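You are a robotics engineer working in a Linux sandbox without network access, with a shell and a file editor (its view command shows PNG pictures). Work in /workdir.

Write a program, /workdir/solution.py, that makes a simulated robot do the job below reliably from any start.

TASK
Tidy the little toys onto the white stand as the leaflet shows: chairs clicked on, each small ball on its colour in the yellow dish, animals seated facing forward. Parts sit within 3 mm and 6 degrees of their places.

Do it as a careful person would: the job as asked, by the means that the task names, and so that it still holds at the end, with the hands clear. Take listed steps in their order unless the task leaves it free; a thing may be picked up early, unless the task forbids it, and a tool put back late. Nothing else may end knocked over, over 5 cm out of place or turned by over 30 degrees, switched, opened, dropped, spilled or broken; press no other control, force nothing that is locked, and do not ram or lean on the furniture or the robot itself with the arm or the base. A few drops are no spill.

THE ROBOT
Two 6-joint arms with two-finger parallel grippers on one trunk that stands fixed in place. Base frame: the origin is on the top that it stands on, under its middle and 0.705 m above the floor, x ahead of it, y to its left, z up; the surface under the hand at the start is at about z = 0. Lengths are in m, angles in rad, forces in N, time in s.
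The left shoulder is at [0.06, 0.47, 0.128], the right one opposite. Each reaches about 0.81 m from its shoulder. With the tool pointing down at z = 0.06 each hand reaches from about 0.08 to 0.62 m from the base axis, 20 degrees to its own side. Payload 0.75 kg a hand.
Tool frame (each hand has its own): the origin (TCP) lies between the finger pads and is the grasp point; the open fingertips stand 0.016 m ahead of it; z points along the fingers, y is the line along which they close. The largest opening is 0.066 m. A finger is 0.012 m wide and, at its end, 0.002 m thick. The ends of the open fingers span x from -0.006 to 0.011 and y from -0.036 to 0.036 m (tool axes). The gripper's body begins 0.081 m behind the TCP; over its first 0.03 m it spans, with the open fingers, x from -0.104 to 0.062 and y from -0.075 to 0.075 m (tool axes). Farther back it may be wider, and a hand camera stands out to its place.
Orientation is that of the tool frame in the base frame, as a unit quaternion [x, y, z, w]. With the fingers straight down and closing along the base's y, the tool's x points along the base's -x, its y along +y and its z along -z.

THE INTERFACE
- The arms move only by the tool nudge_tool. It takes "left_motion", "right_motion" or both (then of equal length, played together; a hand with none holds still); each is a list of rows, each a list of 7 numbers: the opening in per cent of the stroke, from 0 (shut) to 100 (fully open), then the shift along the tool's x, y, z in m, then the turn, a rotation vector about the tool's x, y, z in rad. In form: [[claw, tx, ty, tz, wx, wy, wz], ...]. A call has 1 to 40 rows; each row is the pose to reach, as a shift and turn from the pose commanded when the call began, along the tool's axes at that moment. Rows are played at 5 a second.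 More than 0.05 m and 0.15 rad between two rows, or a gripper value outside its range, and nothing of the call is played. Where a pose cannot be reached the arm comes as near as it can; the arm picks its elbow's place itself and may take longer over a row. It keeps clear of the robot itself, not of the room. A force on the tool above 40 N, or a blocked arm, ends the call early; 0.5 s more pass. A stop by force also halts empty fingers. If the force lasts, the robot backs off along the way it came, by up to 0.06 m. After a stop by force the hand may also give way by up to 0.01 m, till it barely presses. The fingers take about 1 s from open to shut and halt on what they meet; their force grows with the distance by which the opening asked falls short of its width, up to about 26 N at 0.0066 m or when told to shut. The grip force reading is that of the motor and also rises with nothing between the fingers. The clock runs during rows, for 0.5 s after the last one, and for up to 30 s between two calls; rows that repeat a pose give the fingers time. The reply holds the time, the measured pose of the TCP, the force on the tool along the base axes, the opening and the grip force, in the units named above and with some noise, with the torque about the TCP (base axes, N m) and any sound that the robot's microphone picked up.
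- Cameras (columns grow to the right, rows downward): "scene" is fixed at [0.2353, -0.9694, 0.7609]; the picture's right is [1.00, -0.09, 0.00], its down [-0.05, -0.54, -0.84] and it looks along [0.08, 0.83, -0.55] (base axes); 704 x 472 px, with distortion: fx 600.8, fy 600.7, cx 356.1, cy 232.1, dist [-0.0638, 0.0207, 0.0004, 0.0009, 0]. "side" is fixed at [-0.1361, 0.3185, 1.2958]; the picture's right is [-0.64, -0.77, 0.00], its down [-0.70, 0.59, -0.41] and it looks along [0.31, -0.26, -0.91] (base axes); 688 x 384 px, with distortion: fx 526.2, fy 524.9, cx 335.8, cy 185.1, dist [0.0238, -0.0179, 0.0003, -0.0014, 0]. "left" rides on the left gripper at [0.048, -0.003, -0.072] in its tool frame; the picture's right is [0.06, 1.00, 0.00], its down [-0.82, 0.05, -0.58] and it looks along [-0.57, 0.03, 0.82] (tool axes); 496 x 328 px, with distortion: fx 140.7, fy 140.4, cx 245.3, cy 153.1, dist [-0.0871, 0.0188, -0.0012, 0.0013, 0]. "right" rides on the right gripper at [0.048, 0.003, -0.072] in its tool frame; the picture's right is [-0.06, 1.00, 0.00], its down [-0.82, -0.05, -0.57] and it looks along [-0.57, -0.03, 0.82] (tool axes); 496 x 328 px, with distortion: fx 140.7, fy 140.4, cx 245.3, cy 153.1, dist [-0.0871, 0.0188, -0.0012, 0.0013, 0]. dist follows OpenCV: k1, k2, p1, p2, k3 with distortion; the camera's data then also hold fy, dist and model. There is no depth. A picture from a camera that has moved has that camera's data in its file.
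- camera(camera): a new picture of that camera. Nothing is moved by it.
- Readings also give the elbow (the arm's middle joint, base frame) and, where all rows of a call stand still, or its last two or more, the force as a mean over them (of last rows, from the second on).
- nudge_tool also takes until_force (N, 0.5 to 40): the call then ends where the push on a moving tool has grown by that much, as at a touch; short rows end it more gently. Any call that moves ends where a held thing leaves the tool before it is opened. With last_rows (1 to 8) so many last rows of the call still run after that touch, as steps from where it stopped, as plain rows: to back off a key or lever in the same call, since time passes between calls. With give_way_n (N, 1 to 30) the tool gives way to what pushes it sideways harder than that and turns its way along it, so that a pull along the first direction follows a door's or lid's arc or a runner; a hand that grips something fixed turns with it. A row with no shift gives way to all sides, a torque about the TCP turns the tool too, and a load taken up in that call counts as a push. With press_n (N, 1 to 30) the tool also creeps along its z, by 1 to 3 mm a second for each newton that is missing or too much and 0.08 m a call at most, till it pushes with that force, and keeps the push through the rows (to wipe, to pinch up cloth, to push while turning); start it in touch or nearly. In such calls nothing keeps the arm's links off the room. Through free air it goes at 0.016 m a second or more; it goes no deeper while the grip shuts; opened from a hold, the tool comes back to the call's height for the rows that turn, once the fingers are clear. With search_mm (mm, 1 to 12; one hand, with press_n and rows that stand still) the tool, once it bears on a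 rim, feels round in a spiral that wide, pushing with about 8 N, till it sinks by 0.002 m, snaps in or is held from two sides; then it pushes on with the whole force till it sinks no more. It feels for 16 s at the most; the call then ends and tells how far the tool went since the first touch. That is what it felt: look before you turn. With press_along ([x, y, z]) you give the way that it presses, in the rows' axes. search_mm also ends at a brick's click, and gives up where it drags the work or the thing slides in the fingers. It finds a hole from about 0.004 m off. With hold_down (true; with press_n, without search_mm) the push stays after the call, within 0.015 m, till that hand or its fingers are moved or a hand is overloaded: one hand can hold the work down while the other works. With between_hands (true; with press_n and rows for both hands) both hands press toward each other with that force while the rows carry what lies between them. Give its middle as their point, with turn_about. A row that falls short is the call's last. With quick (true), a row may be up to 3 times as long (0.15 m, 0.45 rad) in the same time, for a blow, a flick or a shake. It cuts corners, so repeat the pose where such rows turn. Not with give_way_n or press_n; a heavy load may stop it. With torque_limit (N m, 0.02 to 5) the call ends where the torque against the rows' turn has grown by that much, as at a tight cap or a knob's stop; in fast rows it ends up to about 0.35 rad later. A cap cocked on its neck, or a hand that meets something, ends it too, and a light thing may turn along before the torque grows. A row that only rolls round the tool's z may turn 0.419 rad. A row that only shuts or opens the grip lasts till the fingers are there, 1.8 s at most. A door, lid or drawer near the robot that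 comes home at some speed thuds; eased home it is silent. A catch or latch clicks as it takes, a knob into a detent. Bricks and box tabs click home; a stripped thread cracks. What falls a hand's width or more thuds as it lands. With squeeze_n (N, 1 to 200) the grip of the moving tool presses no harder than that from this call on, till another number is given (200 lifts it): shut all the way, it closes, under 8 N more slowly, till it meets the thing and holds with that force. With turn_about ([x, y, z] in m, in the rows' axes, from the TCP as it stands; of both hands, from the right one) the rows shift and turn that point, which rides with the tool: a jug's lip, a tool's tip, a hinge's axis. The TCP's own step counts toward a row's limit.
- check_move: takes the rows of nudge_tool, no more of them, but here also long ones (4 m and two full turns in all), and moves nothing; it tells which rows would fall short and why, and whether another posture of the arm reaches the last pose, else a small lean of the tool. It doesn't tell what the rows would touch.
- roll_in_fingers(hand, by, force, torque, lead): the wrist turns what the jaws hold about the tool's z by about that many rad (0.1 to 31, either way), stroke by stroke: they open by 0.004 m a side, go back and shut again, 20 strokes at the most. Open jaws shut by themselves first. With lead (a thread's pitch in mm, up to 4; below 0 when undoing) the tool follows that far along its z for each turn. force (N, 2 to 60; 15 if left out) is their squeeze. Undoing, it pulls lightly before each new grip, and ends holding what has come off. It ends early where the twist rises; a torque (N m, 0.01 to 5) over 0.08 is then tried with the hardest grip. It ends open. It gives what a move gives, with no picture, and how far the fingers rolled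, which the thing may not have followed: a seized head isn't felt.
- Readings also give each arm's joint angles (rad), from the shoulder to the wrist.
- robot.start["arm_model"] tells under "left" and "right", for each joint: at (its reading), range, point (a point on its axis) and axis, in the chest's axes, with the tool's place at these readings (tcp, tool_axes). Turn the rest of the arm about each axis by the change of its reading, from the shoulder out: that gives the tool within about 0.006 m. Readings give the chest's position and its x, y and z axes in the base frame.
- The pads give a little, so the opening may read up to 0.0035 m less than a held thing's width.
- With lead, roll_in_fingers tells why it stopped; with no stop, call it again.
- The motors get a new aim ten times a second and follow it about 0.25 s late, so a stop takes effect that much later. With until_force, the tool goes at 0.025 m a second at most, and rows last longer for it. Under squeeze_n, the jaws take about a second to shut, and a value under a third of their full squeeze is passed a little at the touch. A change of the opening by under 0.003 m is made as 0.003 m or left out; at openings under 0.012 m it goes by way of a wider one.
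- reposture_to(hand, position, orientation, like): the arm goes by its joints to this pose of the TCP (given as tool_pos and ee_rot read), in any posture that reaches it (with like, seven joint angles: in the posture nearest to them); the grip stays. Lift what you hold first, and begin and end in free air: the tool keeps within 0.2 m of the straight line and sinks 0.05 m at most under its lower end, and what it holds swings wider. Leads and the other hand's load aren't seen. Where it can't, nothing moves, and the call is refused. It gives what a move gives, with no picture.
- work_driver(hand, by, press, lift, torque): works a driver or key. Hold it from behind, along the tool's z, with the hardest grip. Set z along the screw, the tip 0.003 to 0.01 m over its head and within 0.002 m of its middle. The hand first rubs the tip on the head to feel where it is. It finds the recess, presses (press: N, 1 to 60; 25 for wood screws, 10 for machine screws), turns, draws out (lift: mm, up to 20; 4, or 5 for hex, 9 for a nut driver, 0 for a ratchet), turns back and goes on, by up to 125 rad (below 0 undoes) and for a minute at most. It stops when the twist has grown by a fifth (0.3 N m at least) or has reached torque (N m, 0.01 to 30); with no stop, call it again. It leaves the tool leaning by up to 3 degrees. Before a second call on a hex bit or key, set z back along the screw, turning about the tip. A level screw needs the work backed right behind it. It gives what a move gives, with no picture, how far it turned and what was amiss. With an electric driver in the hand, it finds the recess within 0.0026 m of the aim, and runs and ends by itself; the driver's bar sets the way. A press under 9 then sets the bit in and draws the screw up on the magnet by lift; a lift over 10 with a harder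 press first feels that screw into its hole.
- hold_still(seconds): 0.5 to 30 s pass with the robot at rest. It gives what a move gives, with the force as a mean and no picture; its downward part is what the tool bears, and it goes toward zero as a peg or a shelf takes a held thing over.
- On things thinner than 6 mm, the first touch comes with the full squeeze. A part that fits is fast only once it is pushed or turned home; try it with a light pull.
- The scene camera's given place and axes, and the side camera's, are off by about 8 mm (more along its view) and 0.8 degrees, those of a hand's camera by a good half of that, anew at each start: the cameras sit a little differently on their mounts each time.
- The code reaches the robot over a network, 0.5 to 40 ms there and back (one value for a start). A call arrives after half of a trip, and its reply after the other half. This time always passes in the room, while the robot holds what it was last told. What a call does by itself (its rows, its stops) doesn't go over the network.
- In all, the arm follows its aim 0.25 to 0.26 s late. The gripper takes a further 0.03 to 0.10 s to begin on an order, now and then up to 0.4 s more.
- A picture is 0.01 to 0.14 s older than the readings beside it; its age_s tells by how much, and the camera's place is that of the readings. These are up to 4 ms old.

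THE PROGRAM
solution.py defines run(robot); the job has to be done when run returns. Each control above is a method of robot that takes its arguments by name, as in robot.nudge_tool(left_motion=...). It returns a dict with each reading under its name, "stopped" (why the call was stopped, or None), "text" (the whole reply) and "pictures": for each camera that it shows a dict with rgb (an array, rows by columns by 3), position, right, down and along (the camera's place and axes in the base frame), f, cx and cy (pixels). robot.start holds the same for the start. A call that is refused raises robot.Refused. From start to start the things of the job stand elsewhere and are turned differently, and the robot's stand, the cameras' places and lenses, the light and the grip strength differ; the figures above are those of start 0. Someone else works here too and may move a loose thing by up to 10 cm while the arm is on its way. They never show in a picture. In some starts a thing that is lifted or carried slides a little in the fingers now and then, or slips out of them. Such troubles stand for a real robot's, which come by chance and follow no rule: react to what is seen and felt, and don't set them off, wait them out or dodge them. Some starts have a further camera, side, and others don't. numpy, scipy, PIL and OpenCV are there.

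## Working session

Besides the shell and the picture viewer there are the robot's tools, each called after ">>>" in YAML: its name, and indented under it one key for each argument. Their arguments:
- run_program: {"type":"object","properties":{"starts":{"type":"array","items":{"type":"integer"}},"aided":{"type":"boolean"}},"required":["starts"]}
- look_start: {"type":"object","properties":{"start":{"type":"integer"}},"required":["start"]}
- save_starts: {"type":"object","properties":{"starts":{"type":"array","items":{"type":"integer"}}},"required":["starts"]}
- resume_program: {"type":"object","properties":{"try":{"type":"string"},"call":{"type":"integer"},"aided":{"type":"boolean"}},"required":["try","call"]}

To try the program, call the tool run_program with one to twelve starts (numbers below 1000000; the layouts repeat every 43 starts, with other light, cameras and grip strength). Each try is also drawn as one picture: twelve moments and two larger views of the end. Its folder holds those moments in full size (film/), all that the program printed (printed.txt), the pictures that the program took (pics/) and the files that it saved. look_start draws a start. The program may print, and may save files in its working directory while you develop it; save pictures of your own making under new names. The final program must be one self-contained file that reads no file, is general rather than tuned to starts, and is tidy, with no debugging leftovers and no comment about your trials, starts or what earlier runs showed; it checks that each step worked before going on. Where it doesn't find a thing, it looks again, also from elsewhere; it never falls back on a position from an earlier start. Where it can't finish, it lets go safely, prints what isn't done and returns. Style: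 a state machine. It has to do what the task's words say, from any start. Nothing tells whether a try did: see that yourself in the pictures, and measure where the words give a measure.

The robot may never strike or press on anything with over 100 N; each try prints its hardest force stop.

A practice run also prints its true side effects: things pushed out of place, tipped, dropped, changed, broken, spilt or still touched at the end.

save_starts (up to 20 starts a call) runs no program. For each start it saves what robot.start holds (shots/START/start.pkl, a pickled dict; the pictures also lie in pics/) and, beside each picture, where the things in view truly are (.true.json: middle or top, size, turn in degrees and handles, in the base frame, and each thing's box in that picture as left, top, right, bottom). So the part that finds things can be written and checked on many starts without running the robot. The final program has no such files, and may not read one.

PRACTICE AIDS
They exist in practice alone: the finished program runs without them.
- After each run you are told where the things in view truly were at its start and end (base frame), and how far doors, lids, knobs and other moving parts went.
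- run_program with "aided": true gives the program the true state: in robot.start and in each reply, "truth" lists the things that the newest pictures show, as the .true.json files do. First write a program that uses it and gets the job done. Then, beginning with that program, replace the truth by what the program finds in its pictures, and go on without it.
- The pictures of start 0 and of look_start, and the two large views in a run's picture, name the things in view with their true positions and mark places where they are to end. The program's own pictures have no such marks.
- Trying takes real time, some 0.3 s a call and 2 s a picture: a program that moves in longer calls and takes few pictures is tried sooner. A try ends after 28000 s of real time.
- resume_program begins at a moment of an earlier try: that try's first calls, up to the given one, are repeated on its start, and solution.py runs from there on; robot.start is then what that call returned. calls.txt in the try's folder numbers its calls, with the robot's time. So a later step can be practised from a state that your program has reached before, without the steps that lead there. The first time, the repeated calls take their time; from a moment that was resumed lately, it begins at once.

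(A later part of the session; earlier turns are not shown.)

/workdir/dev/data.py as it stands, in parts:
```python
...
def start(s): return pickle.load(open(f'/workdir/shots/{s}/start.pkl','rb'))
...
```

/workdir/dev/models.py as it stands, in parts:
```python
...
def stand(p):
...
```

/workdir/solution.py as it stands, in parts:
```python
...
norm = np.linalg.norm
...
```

>>> run_program:
  starts: [1000,1001,1002,1003,1004,1005,1006,1007,1008,1009,1010,1011]
  aided: false

```text
start 1000: the program ran to its end; ended at 708 s after 309 calls; force stops 0; side effects: none; picture: runs/027_start1000/film.png
truly, at the start (base frame, m): white toy stand middle [0.375, 0.059, 0.022], turned -95.0 degrees; little yellow dish middle [0.28, 0.375, 0.017], turned -65.0 degrees; small pink spiky ball middle [0.213, -0.204, 0.029], turned 51.0 degrees; small blue spiky ball middle [0.45, -0.129, 0.029], turned -51.0 degrees; small green spiky ball middle [0.35, -0.142, 0.03], turned -90.0 degrees; little brown bear middle [0.405, -0.203, 0.042], turned -75.0 degrees; little white rabbit middle [0.212, -0.041, 0.047], turned 166.0 degrees; little red chair middle [0.209, 0.146, 0.023], turned 165.0 degrees; little blue chair middle [0.236, 0.245, 0.028], turned -110.0 degrees; tray of little toys middle [0.35, -0.172, 0.007], turned -90.0 degrees; tray of little chairs middle [0.28, 0.325, 0.007], turned -90.0 degrees; green stacking ring middle [0.365, -0.315, 0.009], turned -90.0 degrees; yellow stacking ring middle [0.5, -0.325, 0.061], turned -90.0 degrees; teal fish ball middle [0.478, 0.384, 0.052], turned -90.0 degrees; blue stacking ring middle [0.285, -0.37, 0.009], turned -90.0 degrees; orange stacking ring middle [0.5, -0.325, 0.043], turned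 -90.0 degrees
truly, at the end (base frame, m): white toy stand middle [0.376, 0.059, 0.022], turned -95.0 degrees; little yellow dish middle [0.338, 0.062, 0.039], turned -95.0 degrees; small pink spiky ball middle [0.323, 0.095, 0.056], turned -164.0 degrees; small blue spiky ball middle [0.317, 0.031, 0.056], turned -59.0 degrees; small green spiky ball middle [0.375, 0.059, 0.056], turned -44.0 degrees; little brown bear middle [0.442, 0.095, 0.086], turned -95.0 degrees; little white rabbit middle [0.434, 0.012, 0.097], turned -95.0 degrees; little red chair middle [0.445, 0.095, 0.05], turned -95.0 degrees; little blue chair middle [0.438, 0.011, 0.05], turned -95.0 degrees; blue stacking ring middle [0.285, -0.37, 0.009], turned -90.0 degrees; red cube block middle [0.33, -0.44, 0.016], turned -90.0 degrees; blue cylinder block middle [0.308, -0.493, 0.019], turned -73.0 degrees; tray of little chairs middle [0.28, 0.325, 0.007], turned -90.0 degrees; green stacking ring middle [0.365, -0.315, 0.009], turned -90.0 degrees; yellow triangle block middle [0.335, -0.543, 0.019], turned -56.0 degrees; shape sorter lid middle [0.463, -0.515, 0.089], turned to -0.0 degrees (shut 0.0, open 115.0)
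truly, parts that move: shape sorter lid turns from 0 (shut) to 115 (open) degrees: -0 at the start, -0 to -0 on the way, -0 at the end; left birch drawer slides from 0 (shut) to 304 (open) mm: 0 at the start, 0 to 0 on the way, 0 at the end; top grey drawer slides from 0 (shut) to 296 (open) mm: 0 at the start, 0 to 0 on the way, 0 at the end
All toys are in place.

start 1001: the program ran to its end; ended at 807 s after 382 calls; force stops 0; side effects: none; picture: runs/027_start1001/film.png
truly, at the start (base frame, m): white toy stand middle [0.366, 0.074, 0.022], turned -97.0 degrees; little yellow dish middle [0.272, 0.374, 0.017], turned -69.0 degrees; small pink spiky ball middle [0.189, 0.033, 0.024], turned 157.0 degrees; small blue spiky ball middle [0.212, -0.119, 0.029], turned -89.0 degrees; small green spiky ball middle [0.264, -0.138, 0.029], turned -140.0 degrees; little brown bear middle [0.405, -0.203, 0.042], turned -75.0 degrees; little white rabbit middle [0.477, -0.163, 0.052], turned 171.0 degrees; little red chair middle [0.306, 0.241, 0.028], turned -82.0 degrees; little blue chair middle [0.218, 0.248, 0.028], turned -114.0 degrees; tray of little toys middle [0.35, -0.172, 0.007], turned -90.0 degrees; green stacking ring middle [0.365, -0.315, 0.009], turned -90.0 degrees; tray of little chairs middle [0.268, 0.324, 0.007], turned -94.0 degrees; yellow stacking ring middle [0.5, -0.325, 0.061], turned -90.0 degrees; orange stacking ring middle [0.5, -0.325, 0.043], turned -90.0 degrees; red stacking ring middle [0.5, -0.325, 0.025], turned -90.0 degrees; ring stacker middle [0.5, -0.325, 0.072], turned -90.0 degrees
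truly, at the end (base frame, m): white toy stand middle [0.366, 0.074, 0.022], turned -97.0 degrees; little yellow dish middle [0.329, 0.079, 0.039], turned -97.0 degrees; small pink spiky ball middle [0.315, 0.113, 0.056], turned 120.0 degrees; small blue spiky ball middle [0.306, 0.05, 0.056], turned -167.0 degrees; small green spiky ball middle [0.366, 0.074, 0.056], turned -53.0 degrees; little brown bear middle [0.434, 0.108, 0.086], turned -97.0 degrees; little white rabbit middle [0.422, 0.024, 0.097], turned -98.0 degrees; little red chair middle [0.437, 0.107, 0.05], turned -97.0 degrees; little blue chair middle [0.426, 0.024, 0.05], turned -98.0 degrees; blue stacking ring middle [0.285, -0.37, 0.009], turned -90.0 degrees; red cube block middle [0.33, -0.44, 0.016], turned -90.0 degrees; blue cylinder block middle [0.308, -0.493, 0.019], turned -73.0 degrees; tray of little chairs middle [0.268, 0.324, 0.007], turned -94.0 degrees; green stacking ring middle [0.365, -0.315, 0.009], turned -90.0 degrees; yellow triangle block middle [0.335, -0.543, 0.019], turned -56.0 degrees; shape sorter lid middle [0.463, -0.515, 0.089], turned to -0.0 degrees (shut 0.0, open 115.0)
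truly, parts that move: shape sorter lid turns from 0 (shut) to 115 (open) degrees: -0 at the start, -0 to -0 on the way, -0 at the end; left birch drawer slides from 0 (shut) to 304 (open) mm: 0 at the start, 0 to 0 on the way, 0 at the end; top grey drawer slides from 0 (shut) to 296 (open) mm: 0 at the start, 0 to 0 on the way, 0 at the end
All toys are in place.

start 1002: the program ran to its end; ended at 656 s after 301 calls; force stops 0; side effects: none; picture: runs/027_start1002/film.png
truly, at the start (base frame, m): white toy stand middle [0.289, 0.051, 0.022], turned -70.0 degrees; little yellow dish middle [0.291, 0.371, 0.017], turned -70.0 degrees; small pink spiky ball middle [0.234, -0.138, 0.03], turned -88.0 degrees; small blue spiky ball middle [0.451, -0.21, 0.029], turned 95.0 degrees; small green spiky ball middle [0.309, -0.125, 0.029], turned 21.0 degrees; little brown bear middle [0.433, -0.145, 0.042], turned -153.0 degrees; little white rabbit middle [0.465, 0.12, 0.047], turned 45.0 degrees; little red chair middle [0.325, 0.237, 0.028], turned -83.0 degrees; little blue chair middle [0.237, 0.245, 0.028], turned -115.0 degrees; tray of little toys middle [0.355, -0.164, 0.007], turned -88.0 degrees; tray of little chairs middle [0.287, 0.321, 0.007], turned -95.0 degrees; green stacking ring middle [0.365, -0.315, 0.009], turned -90.0 degrees; toy corner leaflet middle [0.635, -0.045, 0.133], turned -90.0 degrees; yellow stacking ring middle [0.5, -0.325, 0.061], turned -90.0 degrees; orange stacking ring middle [0.5, -0.325, 0.043], turned -90.0 degrees; red stacking ring middle [0.5, -0.325, 0.025], turned -90.0 degrees
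truly, at the end (base frame, m): white toy stand middle [0.289, 0.051, 0.022], turned -70.0 degrees; little yellow dish middle [0.254, 0.038, 0.039], turned -70.0 degrees; small pink spiky ball middle [0.225, 0.062, 0.056], turned 91.0 degrees; small blue spiky ball middle [0.247, 0.002, 0.056], turned 104.0 degrees; small green spiky ball middle [0.288, 0.051, 0.056], turned 150.0 degrees; little brown bear middle [0.333, 0.111, 0.086], turned -70.0 degrees; little white rabbit middle [0.363, 0.033, 0.097], turned -68.0 degrees; little red chair middle [0.337, 0.113, 0.05], turned -70.0 degrees; little blue chair middle [0.366, 0.034, 0.05], turned -70.0 degrees; blue stacking ring middle [0.285, -0.37, 0.009], turned -90.0 degrees; red cube block middle [0.33, -0.44, 0.016], turned -90.0 degrees; blue cylinder block middle [0.308, -0.493, 0.019], turned -73.0 degrees; tray of little chairs middle [0.287, 0.321, 0.007], turned -95.0 degrees; green stacking ring middle [0.365, -0.315, 0.009], turned -90.0 degrees; yellow triangle block middle [0.335, -0.543, 0.019], turned -56.0 degrees; shape sorter lid middle [0.463, -0.515, 0.089], turned to -0.0 degrees (shut 0.0, open 115.0)
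truly, parts that move: shape sorter lid turns from 0 (shut) to 115 (open) degrees: -0 at the start, -0 to -0 on the way, -0 at the end; left birch drawer slides from 0 (shut) to 304 (open) mm: 0 at the start, 0 to 0 on the way, 0 at the end; top grey drawer slides from 0 (shut) to 296 (open) mm: 0 at the start, 0 to 0 on the way, 0 at the end
All toys are in place.

start 1003: the program ran to its end; ended at 650 s after 310 calls; force stops 0; side effects: none; picture: runs/027_start1003/film.png
truly, at the start (base frame, m): white toy stand middle [0.284, 0.062, 0.022], turned -77.0 degrees; little yellow dish middle [0.28, 0.375, 0.017], turned -65.0 degrees; small pink spiky ball middle [0.259, -0.124, 0.029], turned 28.0 degrees; small blue spiky ball middle [0.444, -0.202, 0.029], turned 138.0 degrees; small green spiky ball middle [0.396, -0.126, 0.029], turned 77.0 degrees; little brown bear middle [0.361, -0.222, 0.042], turned 113.0 degrees; little white rabbit middle [0.454, -0.033, 0.047], turned -174.0 degrees; little red chair middle [0.324, 0.245, 0.028], turned -78.0 degrees; little blue chair middle [0.236, 0.245, 0.028], turned -110.0 degrees; tray of little toys middle [0.35, -0.172, 0.007], turned -90.0 degrees; tray of little chairs middle [0.28, 0.325, 0.007], turned -90.0 degrees; green stacking ring middle [0.365, -0.315, 0.009], turned -90.0 degrees; teal fish ball middle [0.478, 0.384, 0.052], turned -90.0 degrees; yellow stacking ring middle [0.5, -0.325, 0.061], turned -90.0 degrees; blue stacking ring middle [0.285, -0.37, 0.009], turned -90.0 degrees; orange stacking ring middle [0.5, -0.325, 0.043], turned -90.0 degrees
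truly, at the end (base frame, m): white toy stand middle [0.285, 0.06, 0.022], turned -78.0 degrees; little yellow dish middle [0.248, 0.052, 0.039], turned -77.0 degrees; small pink spiky ball middle [0.223, 0.079, 0.056], turned -80.0 degrees; small blue spiky ball middle [0.237, 0.017, 0.056], turned 177.0 degrees; small green spiky ball middle [0.284, 0.06, 0.056], turned 1.0 degrees; little brown bear middle [0.337, 0.115, 0.086], turned -78.0 degrees; little white rabbit middle [0.355, 0.031, 0.097], turned -78.0 degrees; little red chair middle [0.341, 0.115, 0.05], turned -79.0 degrees; little blue chair middle [0.359, 0.033, 0.05], turned -78.0 degrees; blue stacking ring middle [0.285, -0.37, 0.009], turned -90.0 degrees; red cube block middle [0.33, -0.44, 0.016], turned -90.0 degrees; blue cylinder block middle [0.308, -0.493, 0.019], turned -73.0 degrees; tray of little chairs middle [0.28, 0.325, 0.007], turned -90.0 degrees; green stacking ring middle [0.365, -0.315, 0.009], turned -90.0 degrees; yellow triangle block middle [0.335, -0.543, 0.019], turned -56.0 degrees; shape sorter lid middle [0.463, -0.515, 0.089], turned to -0.0 degrees (shut 0.0, open 115.0)
truly, parts that move: shape sorter lid turns from 0 (shut) to 115 (open) degrees: -0 at the start, -0 to -0 on the way, -0 at the end; left birch drawer slides from 0 (shut) to 304 (open) mm: 0 at the start, 0 to 0 on the way, 0 at the end; top grey drawer slides from 0 (shut) to 296 (open) mm: 0 at the start, 0 to 0 on the way, 0 at the end
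All toys are in place.

start 1004: the program ran to its end; ended at 612 s after 282 calls; force stops 0; side effects: none; picture: runs/027_start1004/film.png
truly, at the start (base frame, m): white toy stand middle [0.356, 0.147, 0.022], turned -124.0 degrees; little yellow dish middle [0.28, 0.475, 0.017], turned -65.0 degrees; small pink spiky ball middle [0.289, -0.041, 0.029], turned 81.0 degrees; small blue spiky ball middle [0.222, -0.12, 0.029], turned 43.0 degrees; small green spiky ball middle [0.336, -0.041, 0.03], turned -90.0 degrees; little brown bear middle [0.417, -0.117, 0.042], turned 118.0 degrees; little white rabbit middle [0.451, -0.04, 0.052], turned -102.0 degrees; little red chair middle [0.324, 0.345, 0.028], turned -78.0 degrees; little blue chair middle [0.236, 0.345, 0.028], turned -110.0 degrees; tray of little toys middle [0.335, -0.071, 0.007], turned -90.0 degrees; green stacking ring middle [0.365, -0.215, 0.009], turned -90.0 degrees; tray of little chairs middle [0.28, 0.425, 0.007], turned -90.0 degrees; teal fish ball middle [0.478, 0.484, 0.052], turned -90.0 degrees; blue stacking ring middle [0.285, -0.27, 0.009], turned -90.0 degrees; yellow stacking ring middle [0.5, -0.225, 0.061], turned -90.0 degrees; orange stacking ring middle [0.5, -0.225, 0.043], turned -90.0 degrees
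truly, at the end (base frame, m): white toy stand middle [0.356, 0.147, 0.022], turned -124.0 degrees; little yellow dish middle [0.325, 0.169, 0.039], turned -124.0 degrees; small pink spiky ball middle [0.328, 0.206, 0.056], turned 9.0 degrees; small blue spiky ball middle [0.292, 0.153, 0.056], turned -34.0 degrees; small green spiky ball middle [0.356, 0.148, 0.056], turned 85.0 degrees; little brown bear middle [0.431, 0.147, 0.086], turned -124.0 degrees; little white rabbit middle [0.384, 0.078, 0.097], turned -125.0 degrees; little red chair middle [0.435, 0.145, 0.05], turned -125.0 degrees; little blue chair middle [0.387, 0.075, 0.05], turned -125.0 degrees; blue cylinder block middle [0.308, -0.393, 0.019], turned -73.0 degrees; yellow triangle block middle [0.335, -0.443, 0.019], turned -56.0 degrees; tray of little chairs middle [0.28, 0.425, 0.007], turned -90.0 degrees; red cube block middle [0.33, -0.34, 0.016], turned -90.0 degrees; green hexagon block middle [0.308, -0.499, 0.019], turned -39.0 degrees; blue stacking ring middle [0.285, -0.27, 0.009], turned -90.0 degrees; shape sorter lid middle [0.463, -0.415, 0.089], turned to -0.0 degrees (shut 0.0, open 115.0)
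truly, parts that move: shape sorter lid turns from 0 (shut) to 115 (open) degrees: -0 at the start, -0 to -0 on the way, -0 at the end; left birch drawer slides from 0 (shut) to 304 (open) mm: 0 at the start, 0 to 0 on the way, 0 at the end; top grey drawer slides from 0 (shut) to 296 (open) mm: 0 at the start, 0 to 0 on the way, 0 at the end
All toys are in place.

start 1005: the program ran to its end; ended at 643 s after 273 calls; force stops 0; side effects: none; picture: runs/027_start1005/film.png
truly, at the start (base frame, m): white toy stand middle [0.335, 0.073, 0.022], turned 85.0 degrees; little yellow dish middle [0.28, 0.375, 0.017], turned -65.0 degrees; small pink spiky ball middle [0.308, -0.12, 0.029], turned 34.0 degrees; small blue spiky ball middle [0.246, -0.203, 0.029], turned 80.0 degrees; small green spiky ball middle [0.35, -0.142, 0.03], turned -90.0 degrees; little brown bear middle [0.405, -0.203, 0.042], turned -75.0 degrees; little white rabbit middle [0.442, -0.071, 0.047], turned -87.0 degrees; little red chair middle [0.324, 0.245, 0.028], turned -78.0 degrees; little blue chair middle [0.236, 0.245, 0.028], turned -110.0 degrees; tray of little toys middle [0.35, -0.172, 0.007], turned -90.0 degrees; green stacking ring middle [0.365, -0.315, 0.009], turned -90.0 degrees; yellow stacking ring middle [0.5, -0.325, 0.061], turned -90.0 degrees; blue stacking ring middle [0.285, -0.37, 0.009], turned -90.0 degrees; orange stacking ring middle [0.5, -0.325, 0.043], turned -90.0 degrees; red stacking ring middle [0.5, -0.325, 0.025], turned -90.0 degrees; tray of little chairs middle [0.28, 0.325, 0.007], turned -90.0 degrees
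truly, at the end (base frame, m): white toy stand middle [0.335, 0.073, 0.022], turned 85.0 degrees; little yellow dish middle [0.373, 0.07, 0.039], turned 85.0 degrees; small pink spiky ball middle [0.388, 0.036, 0.056], turned -155.0 degrees; small blue spiky ball middle [0.394, 0.1, 0.056], turned 146.0 degrees; small green spiky ball middle [0.336, 0.073, 0.056], turned 150.0 degrees; little brown bear middle [0.269, 0.037, 0.086], turned 85.0 degrees; little white rabbit middle [0.277, 0.12, 0.097], turned 85.0 degrees; little red chair middle [0.265, 0.037, 0.05], turned 85.0 degrees; little blue chair middle [0.272, 0.121, 0.05], turned 85.0 degrees; blue stacking ring middle [0.285, -0.37, 0.009], turned -90.0 degrees; red cube block middle [0.33, -0.44, 0.016], turned -90.0 degrees; blue cylinder block middle [0.308, -0.493, 0.019], turned -73.0 degrees; tray of little chairs middle [0.28, 0.325, 0.007], turned -90.0 degrees; green stacking ring middle [0.365, -0.315, 0.009], turned -90.0 degrees; yellow triangle block middle [0.335, -0.543, 0.019], turned -56.0 degrees; shape sorter lid middle [0.463, -0.515, 0.089], turned to -0.0 degrees (shut 0.0, open 115.0)
truly, parts that move: shape sorter lid turns from 0 (shut) to 115 (open) degrees: -0 at the start, -0 to -0 on the way, -0 at the end
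All toys are in place.

start 1006: the program ran to its end; ended at 626 s after 285 calls; force stops 0; side effects: none; picture: runs/027_start1006/film.png
truly, at the start (base frame, m): white toy stand middle [0.297, 0.076, 0.022], turned -85.0 degrees; little yellow dish middle [0.28, 0.375, 0.017], turned -65.0 degrees; small pink spiky ball middle [0.27, -0.125, 0.029], turned 57.0 degrees; small blue spiky ball middle [0.454, -0.167, 0.029], turned 88.0 degrees; small green spiky ball middle [0.385, -0.222, 0.029], turned -66.0 degrees; little brown bear middle [0.495, -0.061, 0.037], turned -83.0 degrees; little white rabbit middle [0.497, 0.065, 0.047], turned -172.0 degrees; little red chair middle [0.324, 0.245, 0.028], turned -78.0 degrees; little blue chair middle [0.236, 0.245, 0.028], turned -110.0 degrees; tray of little toys middle [0.35, -0.172, 0.007], turned -90.0 degrees; green stacking ring middle [0.365, -0.315, 0.009], turned -90.0 degrees; tray of little chairs middle [0.28, 0.325, 0.007], turned -90.0 degrees; yellow stacking ring middle [0.5, -0.325, 0.061], turned -90.0 degrees; orange stacking ring middle [0.5, -0.325, 0.043], turned -90.0 degrees; blue stacking ring middle [0.285, -0.37, 0.009], turned -90.0 degrees; red stacking ring middle [0.5, -0.325, 0.025], turned -90.0 degrees
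truly, at the end (base frame, m): white toy stand middle [0.299, 0.075, 0.022], turned -85.0 degrees; little yellow dish middle [0.261, 0.072, 0.039], turned -85.0 degrees; small pink spiky ball middle [0.24, 0.102, 0.056], turned -50.0 degrees; small blue spiky ball middle [0.245, 0.038, 0.056], turned 63.0 degrees; small green spiky ball middle [0.298, 0.075, 0.056], turned -34.0 degrees; little brown bear middle [0.355, 0.122, 0.086], turned -86.0 degrees; little white rabbit middle [0.364, 0.038, 0.097], turned -86.0 degrees; little red chair middle [0.361, 0.122, 0.05], turned -85.0 degrees; little blue chair middle [0.368, 0.038, 0.05], turned -85.0 degrees; blue stacking ring middle [0.285, -0.37, 0.009], turned -90.0 degrees; red cube block middle [0.33, -0.44, 0.016], turned -90.0 degrees; blue cylinder block middle [0.308, -0.493, 0.019], turned -73.0 degrees; tray of little chairs middle [0.28, 0.325, 0.007], turned -90.0 degrees; green stacking ring middle [0.365, -0.315, 0.009], turned -90.0 degrees; yellow triangle block middle [0.335, -0.543, 0.019], turned -56.0 degrees; shape sorter lid middle [0.463, -0.515, 0.089], turned to -0.0 degrees (shut 0.0, open 115.0)
truly, parts that move: shape sorter lid turns from 0 (shut) to 115 (open) degrees: -0 at the start, -0 to -0 on the way, -0 at the end; left birch drawer slides from 0 (shut) to 304 (open) mm: 0 at the start, 0 to 0 on the way, 0 at the end; top grey drawer slides from 0 (shut) to 296 (open) mm: 0 at the start, 0 to 0 on the way, 0 at the end
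All toys are in place.

start 1007: the program ran to its end; ended at 750 s after 333 calls; force stops 0; side effects: none; picture: runs/027_start1007/film.png
truly, at the start (base frame, m): white toy stand middle [0.363, 0.043, 0.022], turned -83.0 degrees; little yellow dish middle [0.267, 0.369, 0.017], turned -64.0 degrees; small pink spiky ball middle [0.068, -0.186, 0.024], turned -97.0 degrees; small blue spiky ball middle [0.182, 0.039, 0.024], turned 102.0 degrees; small green spiky ball middle [0.35, -0.142, 0.03], turned -90.0 degrees; little brown bear middle [0.405, -0.203, 0.042], turned -75.0 degrees; little white rabbit middle [0.465, -0.141, 0.052], turned -102.0 degrees; little red chair middle [0.313, 0.24, 0.028], turned -77.0 degrees; little blue chair middle [0.173, 0.126, 0.023], turned -135.0 degrees; green stacking ring middle [0.365, -0.315, 0.009], turned -90.0 degrees; tray of little toys middle [0.35, -0.172, 0.007], turned -90.0 degrees; yellow stacking ring middle [0.5, -0.325, 0.061], turned -90.0 degrees; orange stacking ring middle [0.5, -0.325, 0.043], turned -90.0 degrees; blue stacking ring middle [0.285, -0.37, 0.009], turned -90.0 degrees; red stacking ring middle [0.5, -0.325, 0.025], turned -90.0 degrees; ring stacker middle [0.5, -0.325, 0.072], turned -90.0 degrees
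truly, at the end (base frame, m): white toy stand middle [0.363, 0.043, 0.022], turned -83.0 degrees; little yellow dish middle [0.326, 0.038, 0.039], turned -83.0 degrees; small pink spiky ball middle [0.303, 0.068, 0.056], turned -26.0 degrees; small blue spiky ball middle [0.311, 0.004, 0.056], turned 150.0 degrees; small green spiky ball middle [0.363, 0.043, 0.056], turned 96.0 degrees; little brown bear middle [0.42, 0.093, 0.086], turned -83.0 degrees; little white rabbit middle [0.429, 0.009, 0.097], turned -82.0 degrees; little red chair middle [0.424, 0.093, 0.05], turned -84.0 degrees; little blue chair middle [0.434, 0.01, 0.05], turned -83.0 degrees; blue stacking ring middle [0.285, -0.37, 0.009], turned -90.0 degrees; red cube block middle [0.33, -0.44, 0.016], turned -90.0 degrees; blue cylinder block middle [0.308, -0.493, 0.019], turned -73.0 degrees; tray of little chairs middle [0.268, 0.319, 0.007], turned -89.0 degrees; green stacking ring middle [0.365, -0.315, 0.009], turned -90.0 degrees; yellow triangle block middle [0.335, -0.543, 0.019], turned -56.0 degrees; shape sorter lid middle [0.463, -0.515, 0.089], turned to -0.0 degrees (shut 0.0, open 115.0)
truly, parts that move: shape sorter lid turns from 0 (shut) to 115 (open) degrees: -0 at the start, -0 to -0 on the way, -0 at the end; left birch drawer slides from 0 (shut) to 304 (open) mm: 0 at the start, 0 to 0 on the way, 0 at the end; top grey drawer slides from 0 (shut) to 296 (open) mm: 0 at the start, 0 to 0 on the way, 0 at the end
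All toys are in place.

start 1008: the program ran to its end; ended at 628 s after 281 calls; force stops 0; side effects: none; picture: runs/027_start1008/film.png
truly, at the start (base frame, m): white toy stand middle [0.347, 0.049, 0.022], turned 5.0 degrees; little yellow dish middle [0.28, 0.375, 0.017], turned -65.0 degrees; small pink spiky ball middle [0.251, -0.185, 0.029], turned 50.0 degrees; small blue spiky ball middle [0.195, 0.001, 0.024], turned -91.0 degrees; small green spiky ball middle [0.36, -0.131, 0.03], turned -92.0 degrees; little brown bear middle [0.453, -0.205, 0.042], turned -154.0 degrees; little white rabbit middle [0.477, -0.039, 0.047], turned -101.0 degrees; little red chair middle [0.324, 0.245, 0.028], turned -78.0 degrees; little blue chair middle [0.202, 0.137, 0.023], turned 153.0 degrees; tray of little toys middle [0.359, -0.161, 0.007], turned -92.0 degrees; yellow stacking ring middle [0.5, -0.325, 0.061], turned -90.0 degrees; green stacking ring middle [0.365, -0.315, 0.009], turned -90.0 degrees; orange stacking ring middle [0.5, -0.325, 0.043], turned -90.0 degrees; red stacking ring middle [0.5, -0.325, 0.025], turned -90.0 degrees; ring stacker middle [0.5, -0.325, 0.072], turned -90.0 degrees; blue stacking ring middle [0.285, -0.37, 0.009], turned -90.0 degrees
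truly, at the end (base frame, m): white toy stand middle [0.347, 0.049, 0.022], turned 5.0 degrees; little yellow dish middle [0.351, 0.011, 0.039], turned 5.0 degrees; small pink spiky ball middle [0.32, -0.01, 0.056], turned 25.0 degrees; small blue spiky ball middle [0.384, -0.005, 0.056], turned 175.0 degrees; small green spiky ball middle [0.347, 0.048, 0.056], turned -98.0 degrees; little brown bear middle [0.301, 0.106, 0.086], turned 6.0 degrees; little white rabbit middle [0.384, 0.114, 0.097], turned 6.0 degrees; little red chair middle [0.3, 0.111, 0.05], turned 5.0 degrees; little blue chair middle [0.384, 0.118, 0.05], turned 7.0 degrees; blue stacking ring middle [0.285, -0.37, 0.009], turned -90.0 degrees; red cube block middle [0.33, -0.44, 0.016], turned -90.0 degrees; tray of little chairs middle [0.28, 0.325, 0.007], turned -90.0 degrees; blue cylinder block middle [0.308, -0.493, 0.019], turned -73.0 degrees; green stacking ring middle [0.365, -0.315, 0.009], turned -90.0 degrees; yellow triangle block middle [0.335, -0.543, 0.019], turned -56.0 degrees; shape sorter lid middle [0.463, -0.515, 0.089], turned to -0.0 degrees (shut 0.0, open 115.0)
truly, parts that move: shape sorter lid turns from 0 (shut) to 115 (open) degrees: -0 at the start, -0 to -0 on the way, -0 at the end; left birch drawer slides from 0 (shut) to 304 (open) mm: 0 at the start, 0 to 0 on the way, 0 at the end; top grey drawer slides from 0 (shut) to 296 (open) mm: 0 at the start, 0 to 0 on the way, 0 at the end
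All toys are in place.

start 1009: the program ran to its end; ended at 630 s after 296 calls; force stops 0; side effects: none; picture: runs/027_start1009/film.png
truly, at the start (base frame, m): white toy stand middle [0.357, 0.046, 0.022], turned -65.0 degrees; little yellow dish middle [0.292, 0.371, 0.017], turned -68.0 degrees; small pink spiky ball middle [0.208, -0.217, 0.029], turned 94.0 degrees; small blue spiky ball middle [0.253, -0.139, 0.029], turned 138.0 degrees; small green spiky ball middle [0.333, -0.199, 0.029], turned 126.0 degrees; little brown bear middle [0.429, -0.207, 0.042], turned 60.0 degrees; little white rabbit middle [0.454, -0.136, 0.052], turned -101.0 degrees; little red chair middle [0.328, 0.239, 0.028], turned -81.0 degrees; little blue chair middle [0.232, 0.222, 0.028], turned 158.0 degrees; tray of little toys middle [0.34, -0.169, 0.007], turned -89.0 degrees; green stacking ring middle [0.365, -0.315, 0.009], turned -90.0 degrees; tray of little chairs middle [0.289, 0.321, 0.007], turned -93.0 degrees; yellow stacking ring middle [0.5, -0.325, 0.061], turned -90.0 degrees; blue stacking ring middle [0.285, -0.37, 0.009], turned -90.0 degrees; toy corner leaflet middle [0.641, -0.018, 0.133], turned -86.0 degrees; orange stacking ring middle [0.5, -0.325, 0.043], turned -90.0 degrees
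truly, at the end (base frame, m): white toy stand middle [0.357, 0.046, 0.022], turned -65.0 degrees; little yellow dish middle [0.323, 0.03, 0.039], turned -65.0 degrees; small pink spiky ball middle [0.292, 0.052, 0.056], turned -120.0 degrees; small blue spiky ball middle [0.319, -0.007, 0.056], turned 21.0 degrees; small green spiky ball middle [0.356, 0.046, 0.056], turned -95.0 degrees; little brown bear middle [0.395, 0.111, 0.086], turned -65.0 degrees; little white rabbit middle [0.431, 0.034, 0.097], turned -65.0 degrees; little red chair middle [0.399, 0.112, 0.05], turned -66.0 degrees; little blue chair middle [0.434, 0.036, 0.05], turned -65.0 degrees; blue stacking ring middle [0.285, -0.37, 0.009], turned -90.0 degrees; red cube block middle [0.33, -0.44, 0.016], turned -90.0 degrees; blue cylinder block middle [0.308, -0.493, 0.019], turned -73.0 degrees; tray of little chairs middle [0.289, 0.321, 0.007], turned -93.0 degrees; green stacking ring middle [0.365, -0.315, 0.009], turned -90.0 degrees; yellow triangle block middle [0.335, -0.543, 0.019], turned -56.0 degrees; shape sorter lid middle [0.463, -0.515, 0.089], turned to -0.0 degrees (shut 0.0, open 115.0)
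truly, parts that move: shape sorter lid turns from 0 (shut) to 115 (open) degrees: -0 at the start, -0 to -0 on the way, -0 at the end
All toys are in place.

start 1010: the program ran to its end; ended at 664 s after 290 calls; force stops 0; side effects: none; picture: runs/027_start1010/film.png
truly, at the start (base frame, m): white toy stand middle [0.359, 0.03, 0.022], turned 93.0 degrees; little yellow dish middle [0.268, 0.373, 0.017], turned -67.0 degrees; small pink spiky ball middle [0.068, -0.185, 0.024], turned -89.0 degrees; small blue spiky ball middle [0.29, -0.202, 0.03], turned -90.0 degrees; small green spiky ball middle [0.381, -0.194, 0.029], turned 4.0 degrees; little brown bear middle [0.478, -0.22, 0.042], turned -70.0 degrees; little white rabbit middle [0.465, -0.141, 0.052], turned -102.0 degrees; little red chair middle [0.229, 0.226, 0.028], turned 119.0 degrees; little blue chair middle [0.166, 0.13, 0.023], turned -180.0 degrees; tray of little toys middle [0.35, -0.172, 0.007], turned -90.0 degrees; green stacking ring middle [0.365, -0.315, 0.009], turned -90.0 degrees; blue stacking ring middle [0.285, -0.37, 0.009], turned -90.0 degrees; yellow stacking ring middle [0.5, -0.325, 0.061], turned -90.0 degrees; orange stacking ring middle [0.5, -0.325, 0.043], turned -90.0 degrees; toy corner leaflet middle [0.641, -0.032, 0.133], turned -88.0 degrees; tray of little chairs middle [0.266, 0.323, 0.007], turned -92.0 degrees
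truly, at the end (base frame, m): white toy stand middle [0.356, 0.032, 0.022], turned 92.0 degrees; little yellow dish middle [0.395, 0.033, 0.039], turned 92.0 degrees; small pink spiky ball middle [0.415, 0.002, 0.056], turned 41.0 degrees; small blue spiky ball middle [0.412, 0.066, 0.056], turned 163.0 degrees; small green spiky ball middle [0.358, 0.032, 0.056], turned 161.0 degrees; little brown bear middle [0.296, -0.012, 0.086], turned 92.0 degrees; little white rabbit middle [0.292, 0.071, 0.097], turned 92.0 degrees; little red chair middle [0.292, -0.012, 0.05], turned 93.0 degrees; little blue chair middle [0.289, 0.072, 0.05], turned 94.0 degrees; blue stacking ring middle [0.285, -0.37, 0.009], turned -90.0 degrees; tray of little chairs middle [0.266, 0.323, 0.007], turned -92.0 degrees; red cube block middle [0.33, -0.44, 0.016], turned -90.0 degrees; blue cylinder block middle [0.308, -0.493, 0.019], turned -73.0 degrees; yellow triangle block middle [0.335, -0.543, 0.019], turned -56.0 degrees; green stacking ring middle [0.365, -0.315, 0.009], turned -90.0 degrees; shape sorter lid middle [0.463, -0.515, 0.089], turned to -0.0 degrees (shut 0.0, open 115.0)
truly, parts that move: shape sorter lid turns from 0 (shut) to 115 (open) degrees: -0 at the start, -0 to -0 on the way, -0 at the end; left birch drawer slides from 0 (shut) to 304 (open) mm: 0 at the start, 0 to 0 on the way, 0 at the end; top grey drawer slides from 0 (shut) to 296 (open) mm: 0 at the start, 0 to 0 on the way, 0 at the end
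All toys are in place.

start 1011: the program ran to its end; ended at 596 s after 272 calls; force stops 0; side effects: none; picture: runs/027_start1011/film.png
truly, at the start (base frame, m): white toy stand middle [0.312, 0.028, 0.022], turned -87.0 degrees; little yellow dish middle [0.297, 0.372, 0.017], turned -60.0 degrees; small pink spiky ball middle [0.23, -0.142, 0.03], turned -90.0 degrees; small blue spiky ball middle [0.402, -0.222, 0.029], turned -165.0 degrees; small green spiky ball middle [0.321, -0.149, 0.029], turned -30.0 degrees; little brown bear middle [0.496, -0.017, 0.037], turned -86.0 degrees; little white rabbit middle [0.484, 0.052, 0.047], turned -75.0 degrees; little red chair middle [0.352, 0.246, 0.028], turned -73.0 degrees; little blue chair middle [0.265, 0.238, 0.028], turned -105.0 degrees; tray of little toys middle [0.35, -0.172, 0.007], turned -90.0 degrees; green stacking ring middle [0.365, -0.315, 0.009], turned -90.0 degrees; tray of little chairs middle [0.301, 0.322, 0.007], turned -85.0 degrees; yellow stacking ring middle [0.5, -0.325, 0.061], turned -90.0 degrees; orange stacking ring middle [0.5, -0.325, 0.043], turned -90.0 degrees; blue stacking ring middle [0.285, -0.37, 0.009], turned -90.0 degrees; red stacking ring middle [0.5, -0.325, 0.025], turned -90.0 degrees
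truly, at the end (base frame, m): white toy stand middle [0.312, 0.028, 0.022], turned -87.0 degrees; little yellow dish middle [0.275, 0.026, 0.039], turned -87.0 degrees; small pink spiky ball middle [0.255, 0.057, 0.056], turned -153.0 degrees; small blue spiky ball middle [0.258, -0.007, 0.056], turned -144.0 degrees; small green spiky ball middle [0.312, 0.028, 0.056], turned -77.0 degrees; little brown bear middle [0.372, 0.073, 0.086], turned -86.0 degrees; little white rabbit middle [0.376, -0.011, 0.097], turned -87.0 degrees; little red chair middle [0.376, 0.073, 0.05], turned -87.0 degrees; little blue chair middle [0.38, -0.011, 0.05], turned -87.0 degrees; blue stacking ring middle [0.285, -0.37, 0.009], turned -90.0 degrees; red cube block middle [0.33, -0.44, 0.016], turned -90.0 degrees; blue cylinder block middle [0.308, -0.493, 0.019], turned -73.0 degrees; tray of little chairs middle [0.301, 0.322, 0.007], turned -85.0 degrees; green stacking ring middle [0.365, -0.315, 0.009], turned -90.0 degrees; yellow triangle block middle [0.335, -0.543, 0.019], turned -56.0 degrees; shape sorter lid middle [0.463, -0.515, 0.089], turned to -0.0 degrees (shut 0.0, open 115.0)
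truly, parts that move: shape sorter lid turns from 0 (shut) to 115 (open) degrees: -0 at the start, -0 to -0 on the way, -0 at the end; left birch drawer slides from 0 (shut) to 304 (open) mm: 0 at the start, 0 to 0 on the way, 0 at the end; top grey drawer slides from 0 (shut) to 296 (open) mm: 0 at the start, 0 to 0 on the way, 0 at the end
All toys are in place.
```

```bash
cd /workdir && cat > dev/judge.py <<'E'
"""Errors of the true end poses (typed in, mm and degrees) against the seats on the stand."""
import sys,numpy as np
from scipy.optimize import least_squares
s,c=np.sin(np.radians(120)),np.cos(np.radians(120))
SEAT=dict(dish=(0,-38),pink=(-37*s,-38+37*c),blue=(37*s,-38+37*c),green=(0,-1),bear=(-42,62.25),rabbit=(42,62.25),redch=(-42,66),bluech=(42,66))
R=lambda a:np.array([[np.cos(a),-np.sin(a)],[np.sin(a),np.cos(a)]])
for line in open(sys.argv[1]):
    start,*cols=[x.split() for x in line.split('|')]
    st,*ps=[np.array(x,float) for x in cols];P=dict(zip(SEAT,ps));y0=np.radians(st[2])
    f=lambda u:np.r_[(u[:2]-st[:2])/.29,np.degrees(u[2]-y0)/.29,np.concatenate([(u[:2]+R(u[2])@SEAT[n]-P[n][:2])/.45 for n in('dish','redch','bluech')])]
    u=least_squares(f,np.r_[st[:2],y0]).x
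    raw={n:np.linalg.norm(st[:2]+R(y0)@SEAT[n]-p[:2]) for n,p in P.items()}
    e={n:np.linalg.norm(u[:2]+R(u[2])@SEAT[n]-p[:2]) for n,p in P.items()}
    a=max(abs((p[2]-st[2]+180)%360-180) for p in ps if len(p)>2)
    print(start[0],' '.join('%s %.1f'%x for x in e.items()),'| worst %.1f mm (unrefined %.1f), %.0f deg'%(max(e.values()),max(raw.values()),a))
E
cat > dev/end027.txt <<'E'
1000|376 59 -95|338 62 -95|323 95|317 31|375 59|442 95 -95|434 12 -95|445 95 -95|438 11 -95
1001|366 74 -97|329 79 -97|315 113|306 50|366 74|434 108 -97|422 24 -98|437 107 -97|426 24 -98
1002|289 51 -70|254 38 -70|225 62|247 2|288 51|333 111 -70|363 33 -68|337 113 -70|366 34 -70
1003|285 60 -78|248 52 -77|223 79|237 17|284 60|337 115 -78|355 31 -78|341 115 -79|359 33 -78
1004|356 147 -124|325 169 -124|328 206|292 153|356 148|431 147 -124|384 78 -125|435 145 -125|387 75 -125
1005|335 73 85|373 70 85|388 36|394 100|336 73|269 37 85|277 120 85|265 37 85|272 121 85
1006|299 75 -85|261 72 -85|240 102|245 38|298 75|355 122 -86|364 38 -86|361 122 -85|368 38 -85
1007|363 43 -83|326 38 -83|303 68|311 4|363 43|420 93 -83|429 9 -82|424 93 -84|434 10 -83
1008|347 49 5|351 11 5|320 -10|384 -5|347 48|301 106 6|384 114 6|300 111 5|384 118 7
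1009|357 46 -65|323 30 -65|292 52|319 -7|356 46|395 111 -65|431 34 -65|399 112 -66|434 36 -65
1010|356 32 92|395 33 92|415 2|412 66|358 32|296 -12 92|292 71 92|292 -12 93|289 72 94
1011|312 28 -87|275 26 -87|255 57|258 -7|312 28|372 73 -86|376 -11 -87|376 73 -87|380 -11 -87
E
python dev/judge.py dev/end027.txt; cat runs/027_start1001/calls.txt | head -5; for d in runs/027_*; do echo $d $(grep -ci "snap" $d/calls.txt) $(grep -ci "thud" $d/calls.txt); done; cmp solution.py runs/027_start1000/solution.py && echo same
```

```text
1000 dish 0.1 pink 0.9 blue 0.9 green 0.1 bear 0.5 rabbit 0.5 redch 0.3 bluech 0.3 | worst 0.9 mm (unrefined 1.0), 0 deg
1001 dish 0.6 pink 0.8 blue 0.6 green 0.9 bear 0.8 rabbit 0.7 redch 0.3 bluech 0.3 | worst 0.9 mm (unrefined 1.2), 1 deg
1002 dish 0.4 pink 0.4 blue 0.5 green 0.5 bear 0.9 rabbit 0.9 redch 0.0 bluech 0.3 | worst 0.9 mm (unrefined 1.2), 2 deg
1003 dish 0.1 pink 0.5 blue 0.3 green 0.3 bear 0.8 rabbit 1.1 redch 0.1 bluech 0.5 | worst 1.1 mm (unrefined 1.0), 1 deg
1004 dish 0.5 pink 0.8 blue 0.8 green 0.7 bear 0.3 rabbit 0.6 redch 0.6 bluech 0.4 | worst 0.8 mm (unrefined 1.2), 1 deg
1005 dish 0.4 pink 0.4 blue 0.3 green 0.3 bear 0.3 rabbit 0.7 redch 0.4 bluech 0.7 | worst 0.7 mm (unrefined 1.0), 0 deg
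1006 dish 0.2 pink 0.2 blue 0.4 green 0.2 bear 2.5 rabbit 0.4 redch 0.3 bluech 0.4 | worst 2.5 mm (unrefined 2.4), 1 deg
1007 dish 0.5 pink 0.3 blue 0.3 green 0.7 bear 0.5 rabbit 1.3 redch 0.4 bluech 0.4 | worst 1.3 mm (unrefined 1.0), 1 deg
1008 dish 0.4 pink 0.3 blue 0.3 green 0.5 bear 1.5 rabbit 0.5 redch 0.1 bluech 0.4 | worst 1.5 mm (unrefined 1.9), 2 deg
1009 dish 0.5 pink 0.9 blue 0.4 green 0.4 bear 0.8 rabbit 0.4 redch 0.0 bluech 0.5 | worst 0.9 mm (unrefined 0.9), 1 deg
1010 dish 0.7 pink 1.1 blue 0.2 green 0.6 bear 0.5 rabbit 1.2 redch 0.3 bluech 0.2 | worst 1.2 mm (unrefined 1.4), 2 deg
1011 dish 0.7 pink 0.8 blue 0.6 green 0.8 bear 0.3 rabbit 0.5 redch 0.1 bluech 0.3 | worst 0.8 mm (unrefined 1.1), 1 deg
1 6.4 s nudge_tool
2 9.3 s nudge_tool
3 9.3 s camera
4 12.2 s nudge_tool
5 12.2 s camera
runs/027_start1000 0 0
runs/027_start1001 0 0
runs/027_start1002 0 0
runs/027_start1003 0 0
runs/027_start1004 0 0
runs/027_start1005 0 0
runs/027_start1006 0 0
runs/027_start1007 0 0
runs/027_start1008 0 0
runs/027_start1009 0 0
runs/027_start1010 0 0
runs/027_start1011 0 0
same
```

View /workdir/runs/027_start1001/film.png

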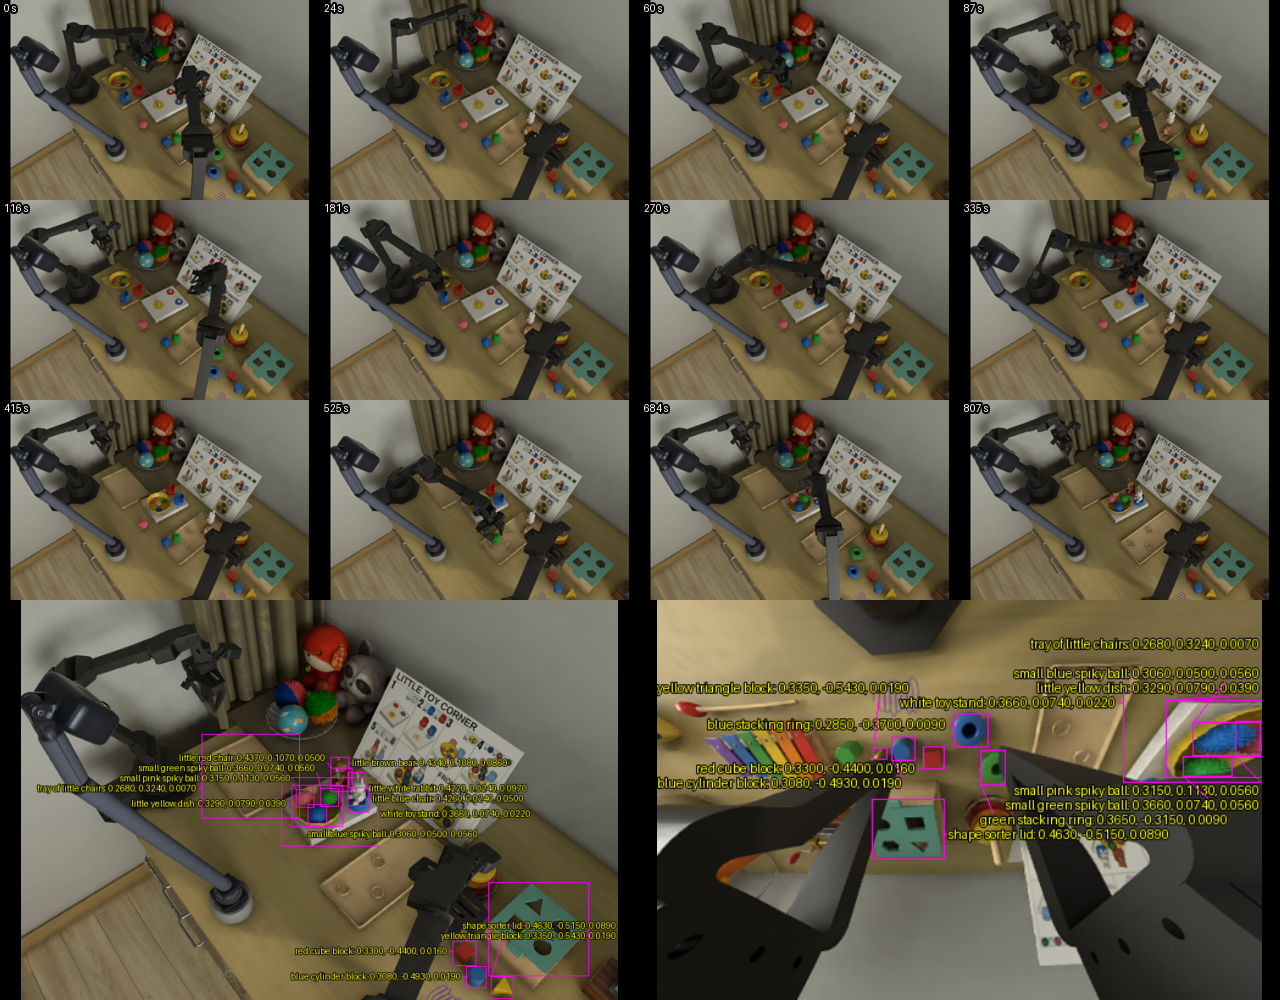

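```bash
cd /workdir && cat >> dev/judge.py <<'E'
    if len(sys.argv)>2:print('      ',{n:(R(u[2]).T@(P[n][:2]-u[:2])-SEAT[n]).round(1).tolist() for n in('bear','rabbit')})
E
python dev/judge.py dev/end027.txt v | grep -v worst; for r in 021 022 023 024 026; do echo run $r; python dev/e14.py $r 2>/dev/null| tail -2; done; grep -c "HEARD.*snap" runs/026*/notes.txt
```

```text
       {'bear': [0.2, 0.5], 'rabbit': [-0.4, -0.3]}
       {'bear': [-0.4, 0.7], 'rabbit': [0.5, -0.5]}
       {'bear': [0.5, -0.7], 'rabbit': [0.1, 0.8]}
       {'bear': [-0.8, -0.1], 'rabbit': [1.1, -0.1]}
       {'bear': [0.1, -0.3], 'rabbit': [-0.4, -0.4]}
       {'bear': [0.3, 0.1], 'rabbit': [-0.3, -0.7]}
       {'bear': [-0.4, -2.4], 'rabbit': [0.1, -0.4]}
       {'bear': [-0.5, 0.2], 'rabbit': [-0.0, -1.3]}
       {'bear': [0.6, -1.4], 'rabbit': [0.0, -0.5]}
       {'bear': [-0.8, -0.3], 'rabbit': [0.2, -0.3]}
       {'bear': [-0.0, -0.5], 'rabbit': [-0.9, 0.8]}
       {'bear': [-0.1, -0.3], 'rabbit': [-0.0, -0.5]}
run 021
run 022
run 023
rabbit 12 mean [ 0.    0.06  0.12  0.32  0.36  0.16  0.47 -0.21] true 1.36 true-pre 1.27 true-rel 1.0 true-rev 0.62 rel-pre 0.82 rel-rev 0.56
bear 12 mean [ 0.01 -0.07 -0.18  0.48 -0.12  0.83 -0.21  0.13] true 1.01 true-pre 1.11 true-rel 0.65 true-rev 0.98 rel-pre 1.02 rel-rev 0.61
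run 024
024_start0   rabbit right ('12', '-70')  pre [-0.4  0.4]  rel [-0.3  0.5]  rev [-0.5  0.4]  true [-0.7 -0.6]  |0.9|
run 026
rabbit 12 mean [ 0.03 -0.01 -0.22  0.25 -0.1   0.09 -0.25 -0.67] true 1.13 true-pre 1.04 true-rel 1.1 true-rev 0.98 rel-pre 0.5 rel-rev 0.46
bear 12 mean [ 0.01 -0.04 -0.23  0.22 -0.23  0.57 -0.36 -0.36] true 1.19 true-pre 0.97 true-rel 0.88 true-rev 1.21 rel-pre 0.59 rel-rev 0.64
runs/026_start46/notes.txt:2
runs/026_start50/notes.txt:2
runs/026_start52/notes.txt:2
runs/026_start55/notes.txt:2
runs/026_start58/notes.txt:2
runs/026_start60/notes.txt:2
runs/026_start63/notes.txt:2
runs/026_start65/notes.txt:2
runs/026_start66/notes.txt:2
runs/026_start69/notes.txt:2
runs/026_start73/notes.txt:2
runs/026_start80/notes.txt:2
```

```bash
cd /workdir && for d in runs/027_*; do echo $d $(ls $d/pics/*.png | wc -l) pics, $(grep -c reposture $d/calls.txt) anchors; done; cat dev/show.py; ls runs/027_start1001/pics | grep png | tr '\n' ' '
```

```text
runs/027_start1000 97 pics, 0 anchors
runs/027_start1001 112 pics, 1 anchors
runs/027_start1002 91 pics, 0 anchors
runs/027_start1003 93 pics, 0 anchors
runs/027_start1004 88 pics, 0 anchors
runs/027_start1005 90 pics, 0 anchors
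runs/027_start1006 90 pics, 0 anchors
runs/027_start1007 104 pics, 0 anchors
runs/027_start1008 89 pics, 0 anchors
runs/027_start1009 91 pics, 0 anchors
runs/027_start1010 88 pics, 0 anchors
runs/027_start1011 89 pics, 0 anchors
import sys;sys.path.insert(0,'/workdir/dev')
from off import *
def show(run,a,b):
    r=load(run)
    for i in range(a-1,b):
        n,k,rep=r.log[i]
        if n=='camera':print(i+1,'camera',k['camera']);continue
        s='left' if 'left_motion' in k or k.get('hand')=='left' else 'right'
        extra=[l[:230] for l in rep['text'].split('\n') if not l.split(':')[0].replace('left_','').replace('right_','') in('clock','tool_pos','ee_rot','ft_force','moment','finger_gap','grip_force','joint angles','elbow','chest position','chest axes','mean force') and 'joints allow' not in l]
        rows=k.get(s+'_motion',[[0]])
        print(i+1,n[:5],s,len(rows),'claw %.0f'%rows[-1][0],rep['clock'],rep[s+'_tool_pos'],'gap',rep[s+'_finger_gap'],rep[s+'_grip_force'],'F',rep[s+'_ft_force'],*extra)
def pics(run,calls,path='v/p.png',cols=3):
    r=load(run);ims=[]
    for c in calls:
        while r.log[c-1][0]!='camera':c+=1
        n,k,rep=r.log[c-1];im=rgb(rep['pictures'][k['camera']]).copy();cv2.putText(im,str(c),(5,20),0,.6,(0,255,255),2);ims.append(im)
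    sheet(ims,'/workdir/'+path,cols)
if __name__=='__main__':
    if sys.argv[2]=='p':pics(sys.argv[1],[int(x) for x in sys.argv[3:]])
    else:show(sys.argv[1],int(sys.argv[2]),int(sys.argv[3]))
000_left.png 000_right.png 000_scene.png 000_side.png 004_left.png 007_left.png 009_left.png 012_left.png 014_left.png 017_left.png 020_left.png 023_left.png 025_left.png 031_left.png 034_left.png 040_right.png 042_right.png 045_right.png 048_right.png 053_right.png 058_right.png 060_right.png 063_right.png 069_left.png 071_left.png 073_left.png 082_left.png 086_left.png 089_left.png 092_left.png 094_left.png 096_left.png 099_left.png 102_left.png 108_left.png 117_left.png 119_left.png 121_left.png 124_left.png 129_left.png 131_left.png 136_left.png 141_left.png 146_left.png 153_left.png 157_left.png 159_left.png 163_left.png 172_left.png 174_left.png 176_left.png 178_left.png 183_left.png 185_left.png 188_left.png 193_left.png 203_left.png 207_right.png 209_right.png 211_right.png 216_right.png 219_right.png 223_right.png 228_right.png 236_right.png 240_left.png 242_left.png 244_left.png 249_left.png 251_left.png 255_left.png 260_left.png 265_left.png 267_left.png 269_left.png 272_left.png 277_left.png 280_left.png 287_left.png 292_left.png 297_left.png 302_left.png 307_right.png 309_right.png 311_right.png 316_right.png 319_right.png 325_right.png 329_right.png 336_right.png 338_right.png 341_right.png 343_right.png 348_right.png 351_right.png 357_right.png 364_right.png 369_right.png 375_right.png 380_left.png 382_left.png 384_left.png 390_left.png 392_left.png 398_left.png 402_left.png 407_left.png 413_left.png 418_left.png 420_left.png 424_left.png 426_left.png 
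```

```bash
cd /workdir && grep -n -B3 -A2 reposture runs/027_start1001/calls.txt; cat > dev/sheet.py <<'E'
import sys,glob,cv2,numpy as np
d=sys.argv[1];a,b=int(sys.argv[2]),int(sys.argv[3]);cols=int(sys.argv[4]) if len(sys.argv)>4 else 4
ims=[]
for f in sorted(glob.glob('/workdir/runs/%s/pics/*.png'%d)):
    n=f.split('/')[-1];k=int(n[:3])
    if a<=k<=b and('left' in n or 'right' in n):
        im=cv2.imread(f)[:230,60:440].copy();cv2.putText(im,n[:-4],(5,18),0,.55,(0,255,255),2);ims.append(im)
while len(ims)%cols:ims.append(ims[0]*0)
cv2.imwrite('/workdir/v/p.png',np.vstack([np.hstack(ims[i:i+cols]) for i in range(0,len(ims),cols)]))
E
python dev/sheet.py 027_start1001 69 146
```

```text
55-55 178.3 s nudge_tool
56-56 181.3 s nudge_tool
57-57 183.3 s nudge_tool
58:58 184.0 s reposture_to
59-59 186.5 s nudge_tool
60-60 188.8 s nudge_tool
```

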